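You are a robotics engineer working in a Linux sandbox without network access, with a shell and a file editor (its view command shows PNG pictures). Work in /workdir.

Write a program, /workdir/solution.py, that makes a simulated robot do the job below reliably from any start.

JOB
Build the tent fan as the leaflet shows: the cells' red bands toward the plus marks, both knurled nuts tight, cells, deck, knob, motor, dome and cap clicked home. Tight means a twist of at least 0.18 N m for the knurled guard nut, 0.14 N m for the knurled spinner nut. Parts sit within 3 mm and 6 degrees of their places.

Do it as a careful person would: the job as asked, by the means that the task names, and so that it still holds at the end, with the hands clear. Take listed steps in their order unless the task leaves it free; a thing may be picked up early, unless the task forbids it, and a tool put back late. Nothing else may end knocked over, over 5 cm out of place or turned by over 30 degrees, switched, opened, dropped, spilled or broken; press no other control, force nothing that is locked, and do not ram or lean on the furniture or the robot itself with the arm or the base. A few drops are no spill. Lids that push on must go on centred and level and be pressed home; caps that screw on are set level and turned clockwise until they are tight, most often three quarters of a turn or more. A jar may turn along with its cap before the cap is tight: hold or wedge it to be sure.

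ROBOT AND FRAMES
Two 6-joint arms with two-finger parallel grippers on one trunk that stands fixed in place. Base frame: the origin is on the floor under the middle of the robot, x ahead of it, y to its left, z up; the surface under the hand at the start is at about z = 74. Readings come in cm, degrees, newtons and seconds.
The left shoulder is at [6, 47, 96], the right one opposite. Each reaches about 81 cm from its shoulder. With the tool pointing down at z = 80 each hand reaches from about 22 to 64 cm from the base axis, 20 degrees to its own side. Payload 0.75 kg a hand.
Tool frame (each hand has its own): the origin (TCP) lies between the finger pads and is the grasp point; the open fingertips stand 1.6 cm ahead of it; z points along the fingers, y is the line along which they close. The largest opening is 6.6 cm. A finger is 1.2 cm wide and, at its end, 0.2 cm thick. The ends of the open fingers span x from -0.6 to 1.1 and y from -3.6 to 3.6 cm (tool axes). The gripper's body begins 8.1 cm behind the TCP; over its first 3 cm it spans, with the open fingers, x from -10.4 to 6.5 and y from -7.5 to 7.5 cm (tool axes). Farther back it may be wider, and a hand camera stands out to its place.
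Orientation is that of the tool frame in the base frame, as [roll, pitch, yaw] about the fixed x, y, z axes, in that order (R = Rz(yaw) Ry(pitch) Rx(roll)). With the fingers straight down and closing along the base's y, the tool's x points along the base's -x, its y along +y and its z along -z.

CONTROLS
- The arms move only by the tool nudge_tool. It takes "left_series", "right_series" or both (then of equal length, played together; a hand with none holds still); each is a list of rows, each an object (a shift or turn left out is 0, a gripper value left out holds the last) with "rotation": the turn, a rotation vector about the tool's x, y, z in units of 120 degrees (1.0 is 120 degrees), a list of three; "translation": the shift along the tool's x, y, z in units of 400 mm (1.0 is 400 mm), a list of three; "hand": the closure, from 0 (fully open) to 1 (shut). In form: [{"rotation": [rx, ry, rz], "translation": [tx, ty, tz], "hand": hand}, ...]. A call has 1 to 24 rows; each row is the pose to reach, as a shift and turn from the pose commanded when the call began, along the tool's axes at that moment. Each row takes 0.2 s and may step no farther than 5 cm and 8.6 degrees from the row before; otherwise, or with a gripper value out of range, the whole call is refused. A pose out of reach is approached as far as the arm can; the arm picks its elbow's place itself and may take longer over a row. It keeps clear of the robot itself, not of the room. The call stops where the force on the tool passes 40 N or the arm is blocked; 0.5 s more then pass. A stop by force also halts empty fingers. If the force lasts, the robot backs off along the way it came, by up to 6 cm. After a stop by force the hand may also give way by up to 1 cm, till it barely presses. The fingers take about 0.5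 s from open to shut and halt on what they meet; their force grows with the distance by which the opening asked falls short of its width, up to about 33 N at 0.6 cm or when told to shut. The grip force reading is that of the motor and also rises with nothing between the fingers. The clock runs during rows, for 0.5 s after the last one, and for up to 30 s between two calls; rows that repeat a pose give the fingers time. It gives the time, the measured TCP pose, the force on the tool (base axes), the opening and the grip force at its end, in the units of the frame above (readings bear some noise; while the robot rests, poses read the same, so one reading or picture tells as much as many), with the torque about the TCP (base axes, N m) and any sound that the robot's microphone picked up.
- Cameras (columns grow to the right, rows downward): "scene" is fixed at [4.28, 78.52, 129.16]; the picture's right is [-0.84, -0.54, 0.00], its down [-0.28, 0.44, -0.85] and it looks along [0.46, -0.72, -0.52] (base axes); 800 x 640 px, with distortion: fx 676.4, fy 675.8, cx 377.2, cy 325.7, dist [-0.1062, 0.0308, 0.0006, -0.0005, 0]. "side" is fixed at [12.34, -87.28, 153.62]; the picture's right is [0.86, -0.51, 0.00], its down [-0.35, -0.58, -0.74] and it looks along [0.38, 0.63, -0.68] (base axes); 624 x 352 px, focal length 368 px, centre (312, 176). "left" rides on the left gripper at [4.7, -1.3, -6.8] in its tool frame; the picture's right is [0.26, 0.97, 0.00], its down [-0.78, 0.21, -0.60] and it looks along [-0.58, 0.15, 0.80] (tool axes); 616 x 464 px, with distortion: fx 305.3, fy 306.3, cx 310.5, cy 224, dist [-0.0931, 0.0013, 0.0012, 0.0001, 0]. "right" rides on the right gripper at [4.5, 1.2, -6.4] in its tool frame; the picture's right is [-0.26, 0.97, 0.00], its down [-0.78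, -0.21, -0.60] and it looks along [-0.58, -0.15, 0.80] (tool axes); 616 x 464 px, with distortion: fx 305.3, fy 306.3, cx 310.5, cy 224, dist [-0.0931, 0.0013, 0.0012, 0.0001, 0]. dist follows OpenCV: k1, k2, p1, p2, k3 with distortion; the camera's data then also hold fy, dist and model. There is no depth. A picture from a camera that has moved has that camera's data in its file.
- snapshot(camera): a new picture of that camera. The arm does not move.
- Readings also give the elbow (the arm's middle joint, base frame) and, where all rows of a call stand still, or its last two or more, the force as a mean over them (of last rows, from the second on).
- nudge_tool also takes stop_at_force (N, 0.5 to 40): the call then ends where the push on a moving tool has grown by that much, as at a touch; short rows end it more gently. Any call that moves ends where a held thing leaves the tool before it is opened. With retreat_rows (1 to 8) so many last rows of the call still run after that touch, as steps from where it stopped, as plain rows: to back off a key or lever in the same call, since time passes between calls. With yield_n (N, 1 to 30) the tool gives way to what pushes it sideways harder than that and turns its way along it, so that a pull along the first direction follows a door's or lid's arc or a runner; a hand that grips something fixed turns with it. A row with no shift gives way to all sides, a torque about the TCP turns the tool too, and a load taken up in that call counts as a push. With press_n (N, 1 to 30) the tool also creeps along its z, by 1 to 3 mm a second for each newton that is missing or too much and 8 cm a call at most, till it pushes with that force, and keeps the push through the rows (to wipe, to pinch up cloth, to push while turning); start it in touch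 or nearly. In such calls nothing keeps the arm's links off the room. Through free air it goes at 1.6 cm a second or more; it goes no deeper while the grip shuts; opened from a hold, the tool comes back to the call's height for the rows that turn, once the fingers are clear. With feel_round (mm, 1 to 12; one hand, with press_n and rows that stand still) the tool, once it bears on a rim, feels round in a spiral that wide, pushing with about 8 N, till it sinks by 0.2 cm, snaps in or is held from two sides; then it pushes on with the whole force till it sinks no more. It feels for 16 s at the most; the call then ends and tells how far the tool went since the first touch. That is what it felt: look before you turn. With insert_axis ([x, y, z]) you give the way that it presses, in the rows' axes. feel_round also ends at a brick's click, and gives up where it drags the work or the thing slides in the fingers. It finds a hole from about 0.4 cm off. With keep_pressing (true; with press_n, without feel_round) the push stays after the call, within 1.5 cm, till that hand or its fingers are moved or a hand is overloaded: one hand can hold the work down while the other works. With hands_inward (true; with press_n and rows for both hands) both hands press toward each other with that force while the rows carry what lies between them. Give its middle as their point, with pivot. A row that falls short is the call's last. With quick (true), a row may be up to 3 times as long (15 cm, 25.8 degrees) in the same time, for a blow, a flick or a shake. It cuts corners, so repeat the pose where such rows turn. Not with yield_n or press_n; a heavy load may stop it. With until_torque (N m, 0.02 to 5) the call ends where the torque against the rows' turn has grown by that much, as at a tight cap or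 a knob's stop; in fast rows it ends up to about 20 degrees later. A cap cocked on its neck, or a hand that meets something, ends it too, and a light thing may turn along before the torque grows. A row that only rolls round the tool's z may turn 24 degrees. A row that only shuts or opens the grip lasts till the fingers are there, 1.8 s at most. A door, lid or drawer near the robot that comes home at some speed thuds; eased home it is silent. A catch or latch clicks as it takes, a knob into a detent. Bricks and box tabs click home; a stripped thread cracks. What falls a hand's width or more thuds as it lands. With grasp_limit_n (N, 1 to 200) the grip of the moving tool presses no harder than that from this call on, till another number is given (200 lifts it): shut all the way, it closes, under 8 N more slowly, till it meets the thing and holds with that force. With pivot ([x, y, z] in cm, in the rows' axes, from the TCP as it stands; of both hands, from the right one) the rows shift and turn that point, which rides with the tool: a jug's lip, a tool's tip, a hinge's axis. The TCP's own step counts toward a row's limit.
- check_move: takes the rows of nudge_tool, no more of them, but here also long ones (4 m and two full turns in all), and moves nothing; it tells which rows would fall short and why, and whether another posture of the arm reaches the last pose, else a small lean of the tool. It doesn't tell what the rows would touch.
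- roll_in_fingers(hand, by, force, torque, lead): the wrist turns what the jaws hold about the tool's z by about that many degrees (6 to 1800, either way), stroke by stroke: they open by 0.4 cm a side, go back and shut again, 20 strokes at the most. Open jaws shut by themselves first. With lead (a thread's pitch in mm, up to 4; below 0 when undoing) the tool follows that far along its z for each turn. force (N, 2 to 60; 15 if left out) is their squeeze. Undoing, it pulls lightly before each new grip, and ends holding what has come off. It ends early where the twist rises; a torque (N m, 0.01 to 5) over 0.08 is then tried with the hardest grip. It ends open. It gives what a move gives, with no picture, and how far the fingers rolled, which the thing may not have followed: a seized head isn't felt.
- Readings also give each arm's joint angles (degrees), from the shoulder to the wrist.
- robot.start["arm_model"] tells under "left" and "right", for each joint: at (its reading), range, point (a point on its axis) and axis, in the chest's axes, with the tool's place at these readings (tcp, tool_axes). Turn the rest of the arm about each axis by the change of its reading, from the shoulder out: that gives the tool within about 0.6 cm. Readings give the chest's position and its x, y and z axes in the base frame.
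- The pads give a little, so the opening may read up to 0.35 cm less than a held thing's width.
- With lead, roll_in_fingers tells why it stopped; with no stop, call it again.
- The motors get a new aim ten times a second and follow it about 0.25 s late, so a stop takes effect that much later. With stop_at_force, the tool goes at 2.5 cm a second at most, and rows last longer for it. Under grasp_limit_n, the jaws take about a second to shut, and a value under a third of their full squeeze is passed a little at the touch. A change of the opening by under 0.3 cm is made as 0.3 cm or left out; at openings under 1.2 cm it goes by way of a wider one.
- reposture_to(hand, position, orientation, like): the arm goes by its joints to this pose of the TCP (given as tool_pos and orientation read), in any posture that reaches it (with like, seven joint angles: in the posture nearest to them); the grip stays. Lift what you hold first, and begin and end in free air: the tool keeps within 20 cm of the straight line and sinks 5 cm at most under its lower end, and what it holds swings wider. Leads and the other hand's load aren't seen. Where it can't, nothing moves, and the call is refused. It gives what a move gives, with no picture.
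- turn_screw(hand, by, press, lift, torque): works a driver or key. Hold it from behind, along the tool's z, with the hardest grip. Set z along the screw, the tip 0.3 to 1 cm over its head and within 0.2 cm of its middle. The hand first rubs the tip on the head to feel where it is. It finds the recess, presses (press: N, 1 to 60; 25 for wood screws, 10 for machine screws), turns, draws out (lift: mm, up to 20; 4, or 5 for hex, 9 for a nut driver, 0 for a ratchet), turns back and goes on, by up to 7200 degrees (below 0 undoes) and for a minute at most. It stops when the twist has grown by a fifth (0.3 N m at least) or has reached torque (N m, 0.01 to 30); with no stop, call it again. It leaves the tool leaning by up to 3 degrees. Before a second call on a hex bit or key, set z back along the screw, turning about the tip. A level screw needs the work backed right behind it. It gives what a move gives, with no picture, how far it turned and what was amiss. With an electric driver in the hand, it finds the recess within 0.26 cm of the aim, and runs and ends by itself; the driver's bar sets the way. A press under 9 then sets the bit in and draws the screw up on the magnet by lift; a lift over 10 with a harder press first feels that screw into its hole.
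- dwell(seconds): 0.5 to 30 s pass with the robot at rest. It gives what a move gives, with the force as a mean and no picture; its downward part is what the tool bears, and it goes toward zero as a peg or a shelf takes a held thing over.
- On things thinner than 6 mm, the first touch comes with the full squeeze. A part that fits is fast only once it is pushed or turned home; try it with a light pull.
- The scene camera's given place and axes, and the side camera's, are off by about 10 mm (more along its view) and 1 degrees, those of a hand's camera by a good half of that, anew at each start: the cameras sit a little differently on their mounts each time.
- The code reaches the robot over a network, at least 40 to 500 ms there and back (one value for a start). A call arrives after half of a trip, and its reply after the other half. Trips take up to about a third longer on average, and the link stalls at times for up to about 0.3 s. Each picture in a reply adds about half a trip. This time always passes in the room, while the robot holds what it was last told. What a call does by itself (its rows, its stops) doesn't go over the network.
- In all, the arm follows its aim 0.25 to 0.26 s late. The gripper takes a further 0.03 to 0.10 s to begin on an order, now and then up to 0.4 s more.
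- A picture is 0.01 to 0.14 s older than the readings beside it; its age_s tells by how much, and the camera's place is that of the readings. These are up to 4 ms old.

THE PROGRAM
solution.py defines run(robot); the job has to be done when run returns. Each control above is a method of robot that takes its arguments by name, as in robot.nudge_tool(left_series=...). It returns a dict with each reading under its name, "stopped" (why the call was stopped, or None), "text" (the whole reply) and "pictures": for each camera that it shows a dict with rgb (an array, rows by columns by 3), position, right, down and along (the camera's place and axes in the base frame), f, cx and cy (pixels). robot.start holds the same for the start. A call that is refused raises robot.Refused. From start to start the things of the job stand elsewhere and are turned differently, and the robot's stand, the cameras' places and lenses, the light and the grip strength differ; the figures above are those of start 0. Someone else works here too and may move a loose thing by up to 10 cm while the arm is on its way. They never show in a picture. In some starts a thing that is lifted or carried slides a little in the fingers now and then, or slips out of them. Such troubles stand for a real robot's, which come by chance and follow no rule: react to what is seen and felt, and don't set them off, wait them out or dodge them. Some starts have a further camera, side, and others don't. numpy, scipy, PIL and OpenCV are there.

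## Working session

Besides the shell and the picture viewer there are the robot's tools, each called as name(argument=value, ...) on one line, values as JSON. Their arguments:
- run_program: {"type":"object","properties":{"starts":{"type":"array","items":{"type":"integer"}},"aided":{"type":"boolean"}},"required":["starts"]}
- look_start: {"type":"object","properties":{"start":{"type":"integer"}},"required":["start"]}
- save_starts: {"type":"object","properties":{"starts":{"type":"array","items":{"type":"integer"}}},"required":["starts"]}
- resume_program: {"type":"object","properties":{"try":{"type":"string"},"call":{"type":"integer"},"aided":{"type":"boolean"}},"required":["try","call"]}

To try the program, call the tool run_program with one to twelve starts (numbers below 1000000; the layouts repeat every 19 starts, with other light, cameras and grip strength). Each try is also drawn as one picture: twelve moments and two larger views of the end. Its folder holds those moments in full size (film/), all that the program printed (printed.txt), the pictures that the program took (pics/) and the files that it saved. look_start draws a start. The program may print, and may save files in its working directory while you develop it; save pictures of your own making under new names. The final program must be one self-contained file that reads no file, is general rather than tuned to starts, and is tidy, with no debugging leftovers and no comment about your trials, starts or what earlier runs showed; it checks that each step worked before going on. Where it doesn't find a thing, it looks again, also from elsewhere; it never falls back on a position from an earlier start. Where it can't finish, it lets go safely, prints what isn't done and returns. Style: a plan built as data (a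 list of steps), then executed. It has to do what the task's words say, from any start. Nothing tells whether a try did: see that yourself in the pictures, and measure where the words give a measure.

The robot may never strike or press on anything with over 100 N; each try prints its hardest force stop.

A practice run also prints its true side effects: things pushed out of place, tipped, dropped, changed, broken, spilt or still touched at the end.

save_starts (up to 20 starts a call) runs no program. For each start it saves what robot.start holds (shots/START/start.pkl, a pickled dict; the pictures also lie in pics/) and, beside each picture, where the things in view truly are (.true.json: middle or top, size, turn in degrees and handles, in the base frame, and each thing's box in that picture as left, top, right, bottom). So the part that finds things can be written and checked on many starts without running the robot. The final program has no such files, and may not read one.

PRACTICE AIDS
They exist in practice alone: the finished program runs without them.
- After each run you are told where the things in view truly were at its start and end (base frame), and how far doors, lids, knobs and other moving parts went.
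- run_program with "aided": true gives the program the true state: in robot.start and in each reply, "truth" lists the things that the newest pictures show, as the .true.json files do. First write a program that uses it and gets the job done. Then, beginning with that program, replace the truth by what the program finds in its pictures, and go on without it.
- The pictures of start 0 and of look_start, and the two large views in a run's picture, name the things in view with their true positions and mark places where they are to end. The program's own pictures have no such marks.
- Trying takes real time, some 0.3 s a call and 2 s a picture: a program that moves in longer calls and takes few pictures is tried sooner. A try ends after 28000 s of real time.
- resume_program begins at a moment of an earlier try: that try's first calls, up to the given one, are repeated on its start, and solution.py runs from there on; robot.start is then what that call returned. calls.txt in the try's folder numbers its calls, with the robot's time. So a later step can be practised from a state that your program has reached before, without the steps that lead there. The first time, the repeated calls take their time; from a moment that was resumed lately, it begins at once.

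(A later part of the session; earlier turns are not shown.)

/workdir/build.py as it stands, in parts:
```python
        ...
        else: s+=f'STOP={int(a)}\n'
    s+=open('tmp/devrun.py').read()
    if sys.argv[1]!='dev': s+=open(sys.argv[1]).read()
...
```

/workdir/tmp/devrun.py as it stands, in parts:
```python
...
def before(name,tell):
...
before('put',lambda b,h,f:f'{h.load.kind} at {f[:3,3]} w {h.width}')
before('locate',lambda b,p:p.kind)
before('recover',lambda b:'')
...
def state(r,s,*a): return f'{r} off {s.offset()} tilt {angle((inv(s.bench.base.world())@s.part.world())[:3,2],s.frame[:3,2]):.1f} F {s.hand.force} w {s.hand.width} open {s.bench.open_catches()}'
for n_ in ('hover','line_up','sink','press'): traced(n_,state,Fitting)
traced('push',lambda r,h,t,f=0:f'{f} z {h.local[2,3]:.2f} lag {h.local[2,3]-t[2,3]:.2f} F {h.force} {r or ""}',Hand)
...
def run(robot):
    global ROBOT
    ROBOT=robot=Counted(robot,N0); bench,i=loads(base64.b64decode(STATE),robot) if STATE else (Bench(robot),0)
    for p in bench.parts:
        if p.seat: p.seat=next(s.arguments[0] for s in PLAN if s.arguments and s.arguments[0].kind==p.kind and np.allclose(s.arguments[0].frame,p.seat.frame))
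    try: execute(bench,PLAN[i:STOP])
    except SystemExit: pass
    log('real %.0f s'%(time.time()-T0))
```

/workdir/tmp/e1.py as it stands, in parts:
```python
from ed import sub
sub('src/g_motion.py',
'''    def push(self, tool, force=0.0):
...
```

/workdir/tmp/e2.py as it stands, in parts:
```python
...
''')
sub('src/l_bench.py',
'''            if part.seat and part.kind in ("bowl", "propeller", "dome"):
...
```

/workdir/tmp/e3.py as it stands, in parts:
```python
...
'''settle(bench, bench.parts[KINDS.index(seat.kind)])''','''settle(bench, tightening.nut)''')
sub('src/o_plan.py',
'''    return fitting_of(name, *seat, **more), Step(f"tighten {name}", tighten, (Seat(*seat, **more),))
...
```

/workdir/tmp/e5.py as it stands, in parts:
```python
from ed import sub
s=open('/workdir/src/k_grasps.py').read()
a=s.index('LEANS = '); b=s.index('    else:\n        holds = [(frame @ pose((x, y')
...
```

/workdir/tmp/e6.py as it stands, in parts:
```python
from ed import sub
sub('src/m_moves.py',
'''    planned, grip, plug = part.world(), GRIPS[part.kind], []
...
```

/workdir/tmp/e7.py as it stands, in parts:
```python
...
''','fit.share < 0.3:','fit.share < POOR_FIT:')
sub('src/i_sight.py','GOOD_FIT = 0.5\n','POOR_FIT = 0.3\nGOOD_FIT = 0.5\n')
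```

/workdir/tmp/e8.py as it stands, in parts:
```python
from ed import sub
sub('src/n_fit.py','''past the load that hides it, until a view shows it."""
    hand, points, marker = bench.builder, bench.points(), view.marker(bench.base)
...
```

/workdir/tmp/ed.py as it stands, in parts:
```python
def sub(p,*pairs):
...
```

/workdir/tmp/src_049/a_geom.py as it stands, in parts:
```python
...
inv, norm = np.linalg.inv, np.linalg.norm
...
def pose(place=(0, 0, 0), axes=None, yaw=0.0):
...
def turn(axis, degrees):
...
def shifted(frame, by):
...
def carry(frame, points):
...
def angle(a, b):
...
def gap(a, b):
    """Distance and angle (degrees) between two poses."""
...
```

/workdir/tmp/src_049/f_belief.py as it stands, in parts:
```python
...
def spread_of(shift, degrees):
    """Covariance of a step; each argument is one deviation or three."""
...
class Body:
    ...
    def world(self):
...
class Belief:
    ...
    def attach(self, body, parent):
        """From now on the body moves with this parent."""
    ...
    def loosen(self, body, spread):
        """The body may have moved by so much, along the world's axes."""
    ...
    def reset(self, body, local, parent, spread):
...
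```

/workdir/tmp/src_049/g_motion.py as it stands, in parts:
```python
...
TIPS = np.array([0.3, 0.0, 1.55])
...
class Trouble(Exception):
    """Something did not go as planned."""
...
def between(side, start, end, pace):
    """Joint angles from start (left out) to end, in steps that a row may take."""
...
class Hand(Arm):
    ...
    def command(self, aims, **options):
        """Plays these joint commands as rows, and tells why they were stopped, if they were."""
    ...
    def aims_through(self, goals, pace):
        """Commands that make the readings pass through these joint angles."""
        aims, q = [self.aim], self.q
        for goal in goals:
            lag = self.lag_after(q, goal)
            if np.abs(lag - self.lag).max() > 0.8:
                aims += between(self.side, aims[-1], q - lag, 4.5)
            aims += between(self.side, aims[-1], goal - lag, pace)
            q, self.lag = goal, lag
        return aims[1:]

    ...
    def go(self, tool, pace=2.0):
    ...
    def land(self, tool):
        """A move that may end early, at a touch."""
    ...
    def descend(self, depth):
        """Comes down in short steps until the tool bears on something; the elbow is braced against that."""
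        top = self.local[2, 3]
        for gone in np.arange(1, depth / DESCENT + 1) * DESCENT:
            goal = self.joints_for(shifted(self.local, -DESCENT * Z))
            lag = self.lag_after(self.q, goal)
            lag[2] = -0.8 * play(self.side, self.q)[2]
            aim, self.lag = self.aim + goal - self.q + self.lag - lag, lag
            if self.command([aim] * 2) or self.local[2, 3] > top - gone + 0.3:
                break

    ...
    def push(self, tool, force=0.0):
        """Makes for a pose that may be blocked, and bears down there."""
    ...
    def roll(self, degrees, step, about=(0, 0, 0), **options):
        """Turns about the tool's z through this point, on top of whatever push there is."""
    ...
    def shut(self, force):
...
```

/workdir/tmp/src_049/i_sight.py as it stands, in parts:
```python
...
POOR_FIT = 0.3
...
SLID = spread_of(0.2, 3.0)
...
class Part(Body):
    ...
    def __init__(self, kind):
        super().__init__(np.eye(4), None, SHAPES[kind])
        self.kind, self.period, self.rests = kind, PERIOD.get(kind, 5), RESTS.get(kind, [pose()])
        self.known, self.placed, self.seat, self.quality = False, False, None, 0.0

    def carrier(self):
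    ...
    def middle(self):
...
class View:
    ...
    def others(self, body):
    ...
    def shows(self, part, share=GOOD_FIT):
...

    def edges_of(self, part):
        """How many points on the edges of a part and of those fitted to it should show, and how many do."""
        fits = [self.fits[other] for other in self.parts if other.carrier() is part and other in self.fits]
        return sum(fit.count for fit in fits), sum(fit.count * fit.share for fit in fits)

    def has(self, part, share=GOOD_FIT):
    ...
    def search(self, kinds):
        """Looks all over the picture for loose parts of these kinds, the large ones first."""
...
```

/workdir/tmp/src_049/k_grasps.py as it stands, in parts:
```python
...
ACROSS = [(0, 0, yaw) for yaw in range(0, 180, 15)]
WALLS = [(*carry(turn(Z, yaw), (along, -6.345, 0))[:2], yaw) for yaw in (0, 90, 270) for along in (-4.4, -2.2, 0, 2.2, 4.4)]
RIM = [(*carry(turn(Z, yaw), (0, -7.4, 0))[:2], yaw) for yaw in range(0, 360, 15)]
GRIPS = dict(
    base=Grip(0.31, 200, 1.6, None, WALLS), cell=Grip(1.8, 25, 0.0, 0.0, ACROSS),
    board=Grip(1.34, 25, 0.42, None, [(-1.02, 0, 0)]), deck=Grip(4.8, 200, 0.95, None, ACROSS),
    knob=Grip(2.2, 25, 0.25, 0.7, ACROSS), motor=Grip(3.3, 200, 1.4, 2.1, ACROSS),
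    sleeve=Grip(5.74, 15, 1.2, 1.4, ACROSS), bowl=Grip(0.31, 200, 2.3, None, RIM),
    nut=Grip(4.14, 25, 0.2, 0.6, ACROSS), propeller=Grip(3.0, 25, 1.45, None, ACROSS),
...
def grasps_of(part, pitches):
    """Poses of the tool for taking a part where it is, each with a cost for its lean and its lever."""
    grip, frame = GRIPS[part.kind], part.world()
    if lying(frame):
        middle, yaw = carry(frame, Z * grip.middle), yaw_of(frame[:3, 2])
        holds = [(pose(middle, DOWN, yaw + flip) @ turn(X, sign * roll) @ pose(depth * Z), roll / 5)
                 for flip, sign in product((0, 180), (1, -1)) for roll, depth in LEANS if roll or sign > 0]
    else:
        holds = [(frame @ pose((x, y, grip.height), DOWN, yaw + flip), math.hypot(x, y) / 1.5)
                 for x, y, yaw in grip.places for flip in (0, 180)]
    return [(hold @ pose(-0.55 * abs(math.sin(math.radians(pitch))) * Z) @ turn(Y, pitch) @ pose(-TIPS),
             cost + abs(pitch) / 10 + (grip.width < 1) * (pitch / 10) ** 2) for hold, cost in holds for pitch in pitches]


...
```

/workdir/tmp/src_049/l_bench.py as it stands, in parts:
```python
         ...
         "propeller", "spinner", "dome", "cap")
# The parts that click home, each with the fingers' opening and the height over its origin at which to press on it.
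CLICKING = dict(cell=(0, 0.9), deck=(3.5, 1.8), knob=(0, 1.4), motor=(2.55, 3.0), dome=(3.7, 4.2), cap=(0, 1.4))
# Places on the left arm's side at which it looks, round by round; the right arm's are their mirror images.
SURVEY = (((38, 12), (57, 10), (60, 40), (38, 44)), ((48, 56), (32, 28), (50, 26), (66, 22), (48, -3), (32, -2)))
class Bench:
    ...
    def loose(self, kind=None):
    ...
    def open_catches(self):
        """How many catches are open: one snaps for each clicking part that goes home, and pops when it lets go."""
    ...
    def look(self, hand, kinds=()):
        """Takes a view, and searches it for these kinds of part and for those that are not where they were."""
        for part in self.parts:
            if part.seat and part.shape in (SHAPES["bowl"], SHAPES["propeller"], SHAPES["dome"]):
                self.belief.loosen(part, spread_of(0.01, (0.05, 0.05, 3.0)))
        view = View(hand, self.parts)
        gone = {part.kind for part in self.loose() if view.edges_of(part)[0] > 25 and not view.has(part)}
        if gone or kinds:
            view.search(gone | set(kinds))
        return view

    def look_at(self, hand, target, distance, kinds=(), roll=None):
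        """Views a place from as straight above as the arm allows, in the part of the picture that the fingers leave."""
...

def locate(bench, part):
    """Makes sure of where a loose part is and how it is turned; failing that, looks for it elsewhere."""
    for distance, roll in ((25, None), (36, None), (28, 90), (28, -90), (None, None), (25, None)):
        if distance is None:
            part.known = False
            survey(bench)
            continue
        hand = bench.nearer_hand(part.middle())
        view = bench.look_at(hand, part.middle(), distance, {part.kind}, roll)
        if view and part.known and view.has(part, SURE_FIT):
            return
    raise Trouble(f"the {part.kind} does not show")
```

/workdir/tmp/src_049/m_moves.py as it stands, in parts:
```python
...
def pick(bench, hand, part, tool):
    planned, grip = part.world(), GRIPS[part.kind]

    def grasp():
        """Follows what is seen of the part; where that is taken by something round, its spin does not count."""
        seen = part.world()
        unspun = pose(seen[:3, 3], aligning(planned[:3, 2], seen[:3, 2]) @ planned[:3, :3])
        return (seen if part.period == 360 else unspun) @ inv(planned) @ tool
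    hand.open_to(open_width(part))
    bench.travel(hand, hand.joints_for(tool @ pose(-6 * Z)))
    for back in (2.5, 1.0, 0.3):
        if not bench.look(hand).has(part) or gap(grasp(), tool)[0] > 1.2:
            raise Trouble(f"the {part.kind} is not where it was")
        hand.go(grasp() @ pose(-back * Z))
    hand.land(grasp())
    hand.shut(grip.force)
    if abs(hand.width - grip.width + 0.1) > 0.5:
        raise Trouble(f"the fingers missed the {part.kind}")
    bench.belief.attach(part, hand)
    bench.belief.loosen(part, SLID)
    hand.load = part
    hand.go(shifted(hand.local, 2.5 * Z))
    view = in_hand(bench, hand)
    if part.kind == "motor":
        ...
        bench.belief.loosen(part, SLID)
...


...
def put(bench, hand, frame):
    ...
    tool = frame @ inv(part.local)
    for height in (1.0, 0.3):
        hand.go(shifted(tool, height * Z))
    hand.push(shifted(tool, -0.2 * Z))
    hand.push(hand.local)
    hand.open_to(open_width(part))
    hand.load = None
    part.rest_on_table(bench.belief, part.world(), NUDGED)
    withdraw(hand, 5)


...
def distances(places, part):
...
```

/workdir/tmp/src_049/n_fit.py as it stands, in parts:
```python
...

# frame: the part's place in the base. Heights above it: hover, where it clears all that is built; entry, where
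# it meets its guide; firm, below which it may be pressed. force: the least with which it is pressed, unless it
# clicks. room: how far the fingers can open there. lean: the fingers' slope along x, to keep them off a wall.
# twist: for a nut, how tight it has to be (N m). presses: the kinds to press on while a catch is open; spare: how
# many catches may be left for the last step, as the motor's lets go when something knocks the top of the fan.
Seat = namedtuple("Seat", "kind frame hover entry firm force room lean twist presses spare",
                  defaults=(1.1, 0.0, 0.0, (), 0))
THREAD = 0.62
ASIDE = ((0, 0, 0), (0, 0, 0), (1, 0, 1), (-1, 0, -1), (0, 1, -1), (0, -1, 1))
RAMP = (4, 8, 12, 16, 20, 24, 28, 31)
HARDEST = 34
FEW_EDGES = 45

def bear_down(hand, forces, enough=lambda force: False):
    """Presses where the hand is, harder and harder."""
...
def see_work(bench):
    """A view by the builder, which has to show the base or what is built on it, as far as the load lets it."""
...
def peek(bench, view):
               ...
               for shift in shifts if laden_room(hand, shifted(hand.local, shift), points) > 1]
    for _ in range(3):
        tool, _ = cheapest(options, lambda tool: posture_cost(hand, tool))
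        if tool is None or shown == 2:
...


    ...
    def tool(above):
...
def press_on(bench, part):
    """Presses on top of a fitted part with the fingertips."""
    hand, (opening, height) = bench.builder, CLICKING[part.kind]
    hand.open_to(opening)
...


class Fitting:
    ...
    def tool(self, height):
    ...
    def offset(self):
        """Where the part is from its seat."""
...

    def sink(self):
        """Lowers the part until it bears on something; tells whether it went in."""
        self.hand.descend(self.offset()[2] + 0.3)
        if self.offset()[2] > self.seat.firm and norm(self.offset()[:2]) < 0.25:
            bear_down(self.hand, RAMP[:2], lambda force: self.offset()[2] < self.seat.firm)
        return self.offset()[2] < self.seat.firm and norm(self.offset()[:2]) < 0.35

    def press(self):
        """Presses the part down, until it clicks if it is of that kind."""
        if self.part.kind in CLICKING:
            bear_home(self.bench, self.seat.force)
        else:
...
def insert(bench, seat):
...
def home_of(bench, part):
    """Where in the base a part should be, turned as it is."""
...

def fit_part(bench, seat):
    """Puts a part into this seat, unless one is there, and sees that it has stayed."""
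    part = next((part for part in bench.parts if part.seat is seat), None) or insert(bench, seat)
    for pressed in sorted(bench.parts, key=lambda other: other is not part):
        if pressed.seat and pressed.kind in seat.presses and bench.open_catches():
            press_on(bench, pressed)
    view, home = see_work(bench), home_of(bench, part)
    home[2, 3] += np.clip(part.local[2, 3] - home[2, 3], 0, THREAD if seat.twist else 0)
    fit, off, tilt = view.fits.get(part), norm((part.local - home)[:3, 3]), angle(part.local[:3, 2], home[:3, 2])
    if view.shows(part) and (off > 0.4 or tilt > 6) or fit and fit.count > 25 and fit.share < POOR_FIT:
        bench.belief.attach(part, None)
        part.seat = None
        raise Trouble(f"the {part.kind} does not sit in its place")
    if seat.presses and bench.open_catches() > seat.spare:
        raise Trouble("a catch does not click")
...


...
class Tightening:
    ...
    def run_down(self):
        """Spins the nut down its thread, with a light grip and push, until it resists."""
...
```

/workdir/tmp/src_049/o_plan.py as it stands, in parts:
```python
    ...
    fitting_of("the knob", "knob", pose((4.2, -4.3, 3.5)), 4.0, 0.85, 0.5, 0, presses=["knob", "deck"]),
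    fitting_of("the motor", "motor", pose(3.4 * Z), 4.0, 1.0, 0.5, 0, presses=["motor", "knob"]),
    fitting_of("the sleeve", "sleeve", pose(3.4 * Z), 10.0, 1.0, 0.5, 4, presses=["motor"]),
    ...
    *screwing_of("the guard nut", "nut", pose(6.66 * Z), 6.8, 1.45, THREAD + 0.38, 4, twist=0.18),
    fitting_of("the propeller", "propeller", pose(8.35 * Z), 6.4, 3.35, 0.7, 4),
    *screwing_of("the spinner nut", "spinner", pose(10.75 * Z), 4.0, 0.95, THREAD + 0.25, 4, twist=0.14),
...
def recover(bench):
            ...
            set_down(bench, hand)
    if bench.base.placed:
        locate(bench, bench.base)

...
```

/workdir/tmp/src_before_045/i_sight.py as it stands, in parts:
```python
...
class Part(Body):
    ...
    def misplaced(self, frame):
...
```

```bash
cd /workdir && cat > tmp/e9.py <<'E'
from ed import sub
sub('src/g_motion.py',
'''            aims += between(self.side, aims[-1], goal - lag, pace)
''','''            aims += between(self.side, aims[-1], goal - lag, min(pace, 2.0) if goal is goals[-1] else pace)
''',
'''"""Commands that make the readings pass through these joint angles."""''',
'''"""Commands that make the readings pass through these joint angles, and slowly come to the last."""''',
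'''            if self.command([aim] * 2) or self.local[2, 3] > top - gone + 0.3:
''','''            if self.command([aim] * 2) or self.local[2, 3] > top - gone + (0.3 if self.force > 5 else 0.6):
''')
sub('src/i_sight.py',
'''        self.known, self.placed, self.seat, self.quality = False, False, None, 0.0
''','''        self.known, self.missed, self.placed, self.seat, self.quality = False, False, False, None, 0.0
        self.last_hold, self.failed_grasps = None, []
''')
sub('src/k_grasps.py',
'''WALLS = [(*carry(turn(Z, yaw), (along, -6.345, 0))[:2], yaw) for yaw in (0, 90, 270) for along in (-4.4, -2.2, 0, 2.2, 4.4)]
''','''WALLS = [(x, -6.345, 0) for x in (-4.4, -2.2, 0, 2.2, 4.4)] + list(product((-6.345, 6.345), (-4.4, -3.4, 1.8), [90]))
''',
'''    """Poses of the tool for taking a part where it is, each with a cost for its lean and its lever."""
    grip, frame = GRIPS[part.kind], part.world()
''','''    """Poses of the tool for taking a part where it is, each with a cost for its lean, its lever and its failures."""
    grip, frame = GRIPS[part.kind], part.world()

    def failures(tool):
        return sum(max(np.divide(gap(frame @ failed, tool), (1.5, 20))) < 1 for failed in part.failed_grasps)
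''',
'''    return [(hold @ pose(-0.55 * abs(math.sin(math.radians(pitch))) * Z) @ turn(Y, pitch) @ pose(-TIPS),
             cost + abs(pitch) / 10 + (grip.width < 1) * (pitch / 10) ** 2) for hold, cost in holds for pitch in pitches]
''','''    grasps = [(hold @ pose(-0.55 * abs(math.sin(math.radians(pitch))) * Z) @ turn(Y, pitch) @ pose(-TIPS),
               cost + abs(pitch) / 10 + (grip.width < 1) * (pitch / 10) ** 2) for hold, cost in holds for pitch in pitches]
    return [(tool, cost + 4 * failures(tool)) for tool, cost in grasps]
''')
sub('src/l_bench.py',
'''# The parts that click home, each with the fingers' opening and the height over its origin at which to press on it.
CLICKING = dict(cell=(0, 0.9), deck=(3.5, 1.8), knob=(0, 1.4), motor=(2.55, 3.0), dome=(3.7, 4.2), cap=(0, 1.4))
''','''CLICKING = ("cell", "deck", "knob", "motor", "dome", "cap")
''',
'''        gone = {part.kind for part in self.loose() if view.edges_of(part)[0] > 25 and not view.has(part)}
        if gone or kinds:
            view.search(gone | set(kinds))
        return view
''','''        gone = [part for part in self.loose() if view.edges_of(part)[0] > 25 and not view.has(part)]
        if gone or kinds:
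            view.search({part.kind for part in gone} | set(kinds))
        for part in self.loose():
            part.missed = not view.has(part, POOR_FIT) and (part.missed or part in gone)
        return view
''',
'''def locate(bench, part):
    """Makes sure''','''def find(bench, part):
    """Makes sure''',
'''    raise Trouble(f"the {part.kind} does not show")
''','''    raise Trouble(f"the {part.kind} does not show")


def locate(bench, part):
    """Finds a part, after all others that have been missed at their places."""
    for other in bench.loose():
        if other.missed and other is not part:
            find(bench, other)
    find(bench, part)
''')
sub('src/m_moves.py',
'''        raise Trouble(f"the fingers missed''','''        part.failed_grasps.append(inv(planned) @ tool)
        raise Trouble(f"the fingers missed''',
'''    for height in (1.0, 0.3):
        hand.go(shifted(tool, height * Z))
    hand.push(shifted(tool, -0.2 * Z))
''','''    hand.go(shifted(tool, 1.2 * Z))
    hand.land(shifted(tool, 0.3 * Z))
    hand.push(shifted(tool, max(hand.local[2, 3] - tool[2, 3] - 0.8, -0.2) * Z))
''')
sub('src/n_fit.py',
'''# frame: the part's place in the base. Heights above it: hover, where it clears all that is built; entry, where
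# it meets its guide; firm, below which it may be pressed. force: the least with which it is pressed, unless it
# clicks. room: how far the fingers can open there. lean: the fingers' slope along x, to keep them off a wall.
# twist: for a nut, how tight it has to be (N m). presses: the kinds to press on while a catch is open; spare: how
# many catches may be left for the last step, as the motor's lets go when something knocks the top of the fan.
Seat = namedtuple("Seat", "kind frame hover entry firm force room lean twist presses spare",
                  defaults=(1.1, 0.0, 0.0, (), 0))
''','''# frame: the part's place in the base. Heights above it: hover, where it clears all that is built; entry, where
# it meets its guide; firm, below which it may be pressed. force: the least with which it is pressed, unless it
# clicks. room: how far the fingers can open there. lean: the fingers' slope along x, to keep them off a wall.
# wiggle: the degrees by which it may be turned to and fro to get past a snag. twist: for a nut, how tight it has
# to be (N m). presses: the kinds to press on while a catch is open; spare: how many catches may be left for a
# later step, as the motor's lets go when something knocks the top of the fan.
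Seat = namedtuple("Seat", "kind frame hover entry firm force room lean wiggle twist presses spare",
                  defaults=(1.1, 0.0, 0, 0.0, (), 0))
# The fingers' opening, and the height over a part's origin, at which to press on it.
PRESSING = dict(cell=(0, 0.9), deck=(3.5, 1.8), knob=(0, 1.4), motor=(2.55, 3.0), propeller=(1.8, 2.44),
                dome=(3.7, 4.2), cap=(0, 1.4))
''',
'bench.builder, CLICKING[part.kind]','bench.builder, PRESSING[part.kind]',
'''    def sink(self):
        """Lowers the part until it bears on something; tells whether it went in."""
        self.hand.descend(self.offset()[2] + 0.3)
        if self.offset()[2] > self.seat.firm and norm(self.offset()[:2]) < 0.25:
            bear_down(self.hand, RAMP[:2], lambda force: self.offset()[2] < self.seat.firm)
        return self.offset()[2] < self.seat.firm and norm(self.offset()[:2]) < 0.35

    def press(self):
        """Presses the part down, until it clicks if it is of that kind."""
        if self.part.kind in CLICKING:
''','''    def ease(self):
        """Pushes lightly on the part and wiggles it; tells whether that got it past its snag."""
        past = max(self.offset()[2] - 0.25, self.seat.firm)
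        bear_down(self.hand, RAMP[:2], lambda force: self.offset()[2] < past)
        for way in (1, -2, 1) if self.seat.wiggle else ():
            if self.offset()[2] > past:
                self.hand.roll(way * self.seat.wiggle, self.seat.wiggle / 2, self.part.local[:3, 3])
        return self.offset()[2] < past

    def sink(self):
        """Lowers the part until it bears on something that does not give; tells whether it went in."""
        for _ in range(6):
            self.hand.descend(self.offset()[2] + 0.3)
            aside, height = norm(self.offset()[:2]), self.offset()[2]
            if height < self.seat.firm or aside > 0.25 and height > self.seat.entry - 0.5 or not self.ease():
                break
            self.hand.push(self.hand.local)
        return self.offset()[2] < self.seat.firm and norm(self.offset()[:2]) < 0.7

    def press(self):
        """Presses the part down, and until all catches are shut if it bears on one."""
        if self.part.kind in self.seat.presses:
''',
'''        hand.load = None
        belief.attach(part, self.bench.base)
''','''        hand.load, part.last_hold = None, part.local
        belief.attach(part, self.bench.base)
''',
'''def fit_part(bench, seat):
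    """Puts a part into this seat, unless one is there, and sees that it has stayed."""
    part = next((part for part in bench.parts if part.seat is seat), None) or insert(bench, seat)
    for pressed in sorted(bench.parts, key=lambda other: other is not part):
        if pressed.seat and pressed.kind in seat.presses and bench.open_catches():
            press_on(bench, pressed)
    view, home = see_work(bench), home_of(bench, part)
    home[2, 3] += np.clip(part.local[2, 3] - home[2, 3], 0, THREAD if seat.twist else 0)
    fit, off, tilt = view.fits.get(part), norm((part.local - home)[:3, 3]), angle(part.local[:3, 2], home[:3, 2])
    if view.shows(part) and (off > 0.4 or tilt > 6) or fit and fit.count > 25 and fit.share < POOR_FIT:
        bench.belief.attach(part, None)
        part.seat = None
        raise Trouble(f"the {part.kind} does not sit in its place")
''','''def misplaced(bench, part, view):
    """Whether a view shows that a part which was let go in its seat is not there."""
    home, fit = home_of(bench, part), view.fits.get(part)
    off, tilt = (part.local - home)[:3, 3], angle(part.local[:3, 2], home[:3, 2])
    if view.shows(part):
        return norm(off[:2]) > 0.7 or off[2] > 0.45 + (THREAD if part.seat.twist else 0) or tilt > 7
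    return bool(fit) and fit.count > 25 and fit.share < POOR_FIT


def check_seat(bench, part):
    """A part that has not clicked home is taken again if it clings to a finger, or else counts as loose if misplaced."""
    hand, view = bench.builder, see_work(bench)
    if part.kind in CLICKING and not bench.open_catches():
        return
    if not view.shows(part) and view.shows_in_fingers(part):
        hand.shut(GRIPS[part.kind].force)
        bench.belief.reset(part, part.last_hold, hand, SLID)
        hand.load, part.seat = part, None
        raise Trouble(f"the {part.kind} clings to a finger")
    if misplaced(bench, part, view):
        bench.belief.loosen(part, SLID)
        if misplaced(bench, part, bench.look_at(hand, part.middle(), 22) or view):
            bench.belief.attach(part, None)
            part.seat = None
            raise Trouble(f"the {part.kind} does not sit in its place")


def fit_part(bench, seat):
    """Puts a part into this seat, unless one is there, and sees that it has stayed."""
    part = next((part for part in bench.parts if part.seat is seat), None) or insert(bench, seat)
    for pressed in sorted(bench.parts, key=lambda other: other is not part):
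        if pressed.seat and pressed.kind in seat.presses and bench.open_catches():
            press_on(bench, pressed)
    check_seat(bench, part)
''',
'''    for _ in range(3):
        tightening.run_down()''','''    for _ in range(6):
        tightening.run_down()''')
sub('src/i_sight.py',
'''    def edges_of(self, part):''','''    def shows_in_fingers(self, part):
        """Whether a part that was let go is still where it was held."""
        frame = inv(self.hand.camera.local) @ part.last_hold
        fit = self.fit(part.shape, frame, SLID + spread_of(0.2, 0), self.others(part))
        return fit.share > 0.6 and fit.count > 25

    def edges_of(self, part):''')
sub('src/o_plan.py',
'''4.0, 1.0, 0.5, 0, presses=["motor", "knob"]),''','''4.0, 1.0, 0.5, 0, wiggle=5, presses=["motor", "knob"]),''',
'''6.4, 3.35, 0.7, 4),''','''6.4, 3.35, 0.3, 4, wiggle=12, presses=["propeller"], spare=1),''',
'''    if bench.base.placed:
        locate(bench, bench.base)''','''    if bench.base.placed and all(distances(bench.base.middle(), part) > 5 for part in bench.loose()[1:]):
        locate(bench, bench.base)''')
sub('tmp/devrun.py',"before('locate',lambda b,p:p.kind)","before('find',lambda b,p:p.kind+(' MISSED' if p.missed else ''))",
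"('hover','line_up','sink','press')","('hover','line_up','ease','sink','press')",
"    for p in bench.parts:\n        if p.seat:","    for p in bench.parts:\n        for k_,v_ in dict(missed=False,last_hold=np.eye(4),failed_grasps=[]).items(): p.__dict__.setdefault(k_,v_)\n        if p.seat:")
E
(cd tmp && ../py e9.py) && ./py build.py dev && cat tmp/devkit2.py | head -60
```

```text
import io, base64, zlib
class Counted:
    def __init__(s,robot,n=0): s.robot=robot; s.start=robot.start; s.Refused=robot.Refused; s.n=n; s.truth=None
    def __getattr__(s,name):
        f=getattr(s.robot,name)
        def g(**k):
            s.n+=1; r=f(**k)
            if r.get('truth'): s.truth=r['truth']
            s.last=r
            for l in r['text'].split('\n'):
                if l.startswith(('heard','stopped')): log('     ##',name,l[:130])
            return r
        return g
class _P(pickle.Pickler):
    def persistent_id(s,o):
        if isinstance(o,Counted): return 'robot'
        if isinstance(o,type) and globals().get(o.__name__) is o: return 'class '+o.__name__
        if isinstance(o,Shape):
            for k,v in SHAPES.items():
                if v is o: return 'shape '+k
            for k,v in SPUN.items():
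                if v is o: return 'spun '+k
def dumps(o):
    f=io.BytesIO(); _P(f,4).dump(o); return zlib.compress(f.getvalue())
def loads(b,robot):
    class U(pickle.Unpickler):
        def persistent_load(s,p):
            k=p.split(); return robot if k[0]=='robot' else globals()[k[1]] if k[0]=='class' else SPUN[k[1]] if k[0]=='spun' else SHAPES[k[1]]
    return U(io.BytesIO(zlib.decompress(b))).load()
def checkpoint(robot,o,tag):
    open(f'state_{robot.n:04d}_{tag}.bin','wb').write(dumps(o)); print('== checkpoint',robot.n,tag)
def overlay(v,n):
    pic=v.picture; im=cv2.resize((255*(pic.rgb[:,:,::-1]/255)**0.7).astype(np.uint8),None,fx=2,fy=2,interpolation=cv2.INTER_CUBIC); cam=v.hand.camera.world()
    for b,f in v.fits.items():
        fr=inv(cam)@b.world(); o=Outline(pic,[(b.shape,fr),*v.others(b)],0,cam[2,:3],3,spacing=4)
        if not o.count: continue
        for p,w in zip(o.pixels,o.pull(fr,1.0)[1]):
            cv2.circle(im,tuple(((p+0.5)*32-8).astype(int)),16,(0,255,0) if w>0.5 else (0,0,255),-1,cv2.LINE_AA,4)
    cv2.putText(im,str(n),(5,25),0,0.9,(0,255,255),2); cv2.imwrite(f'ov_{n:04d}.jpg',im,[cv2.IMWRITE_JPEG_QUALITY,88])
_overlay=overlay
def overlay(v,n):
    _overlay(v,n); back=inv(v.hand.camera.world()); pic=dict(v.picture.__dict__); pic['rgb']=cv2.imencode('.png',pic['rgb'].astype(np.uint8))[1]
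    pickle.dump(dict(pic=pic,cam=v.hand.camera.world(),width=v.hand.width,tool=back@v.hand.local,parts=[(p.kind,back@p.world(),v.fits[p].share if p in v.fits else None) for p in v.parts if p.known]),open(f'view_{n:04d}.pkl','wb'))
```

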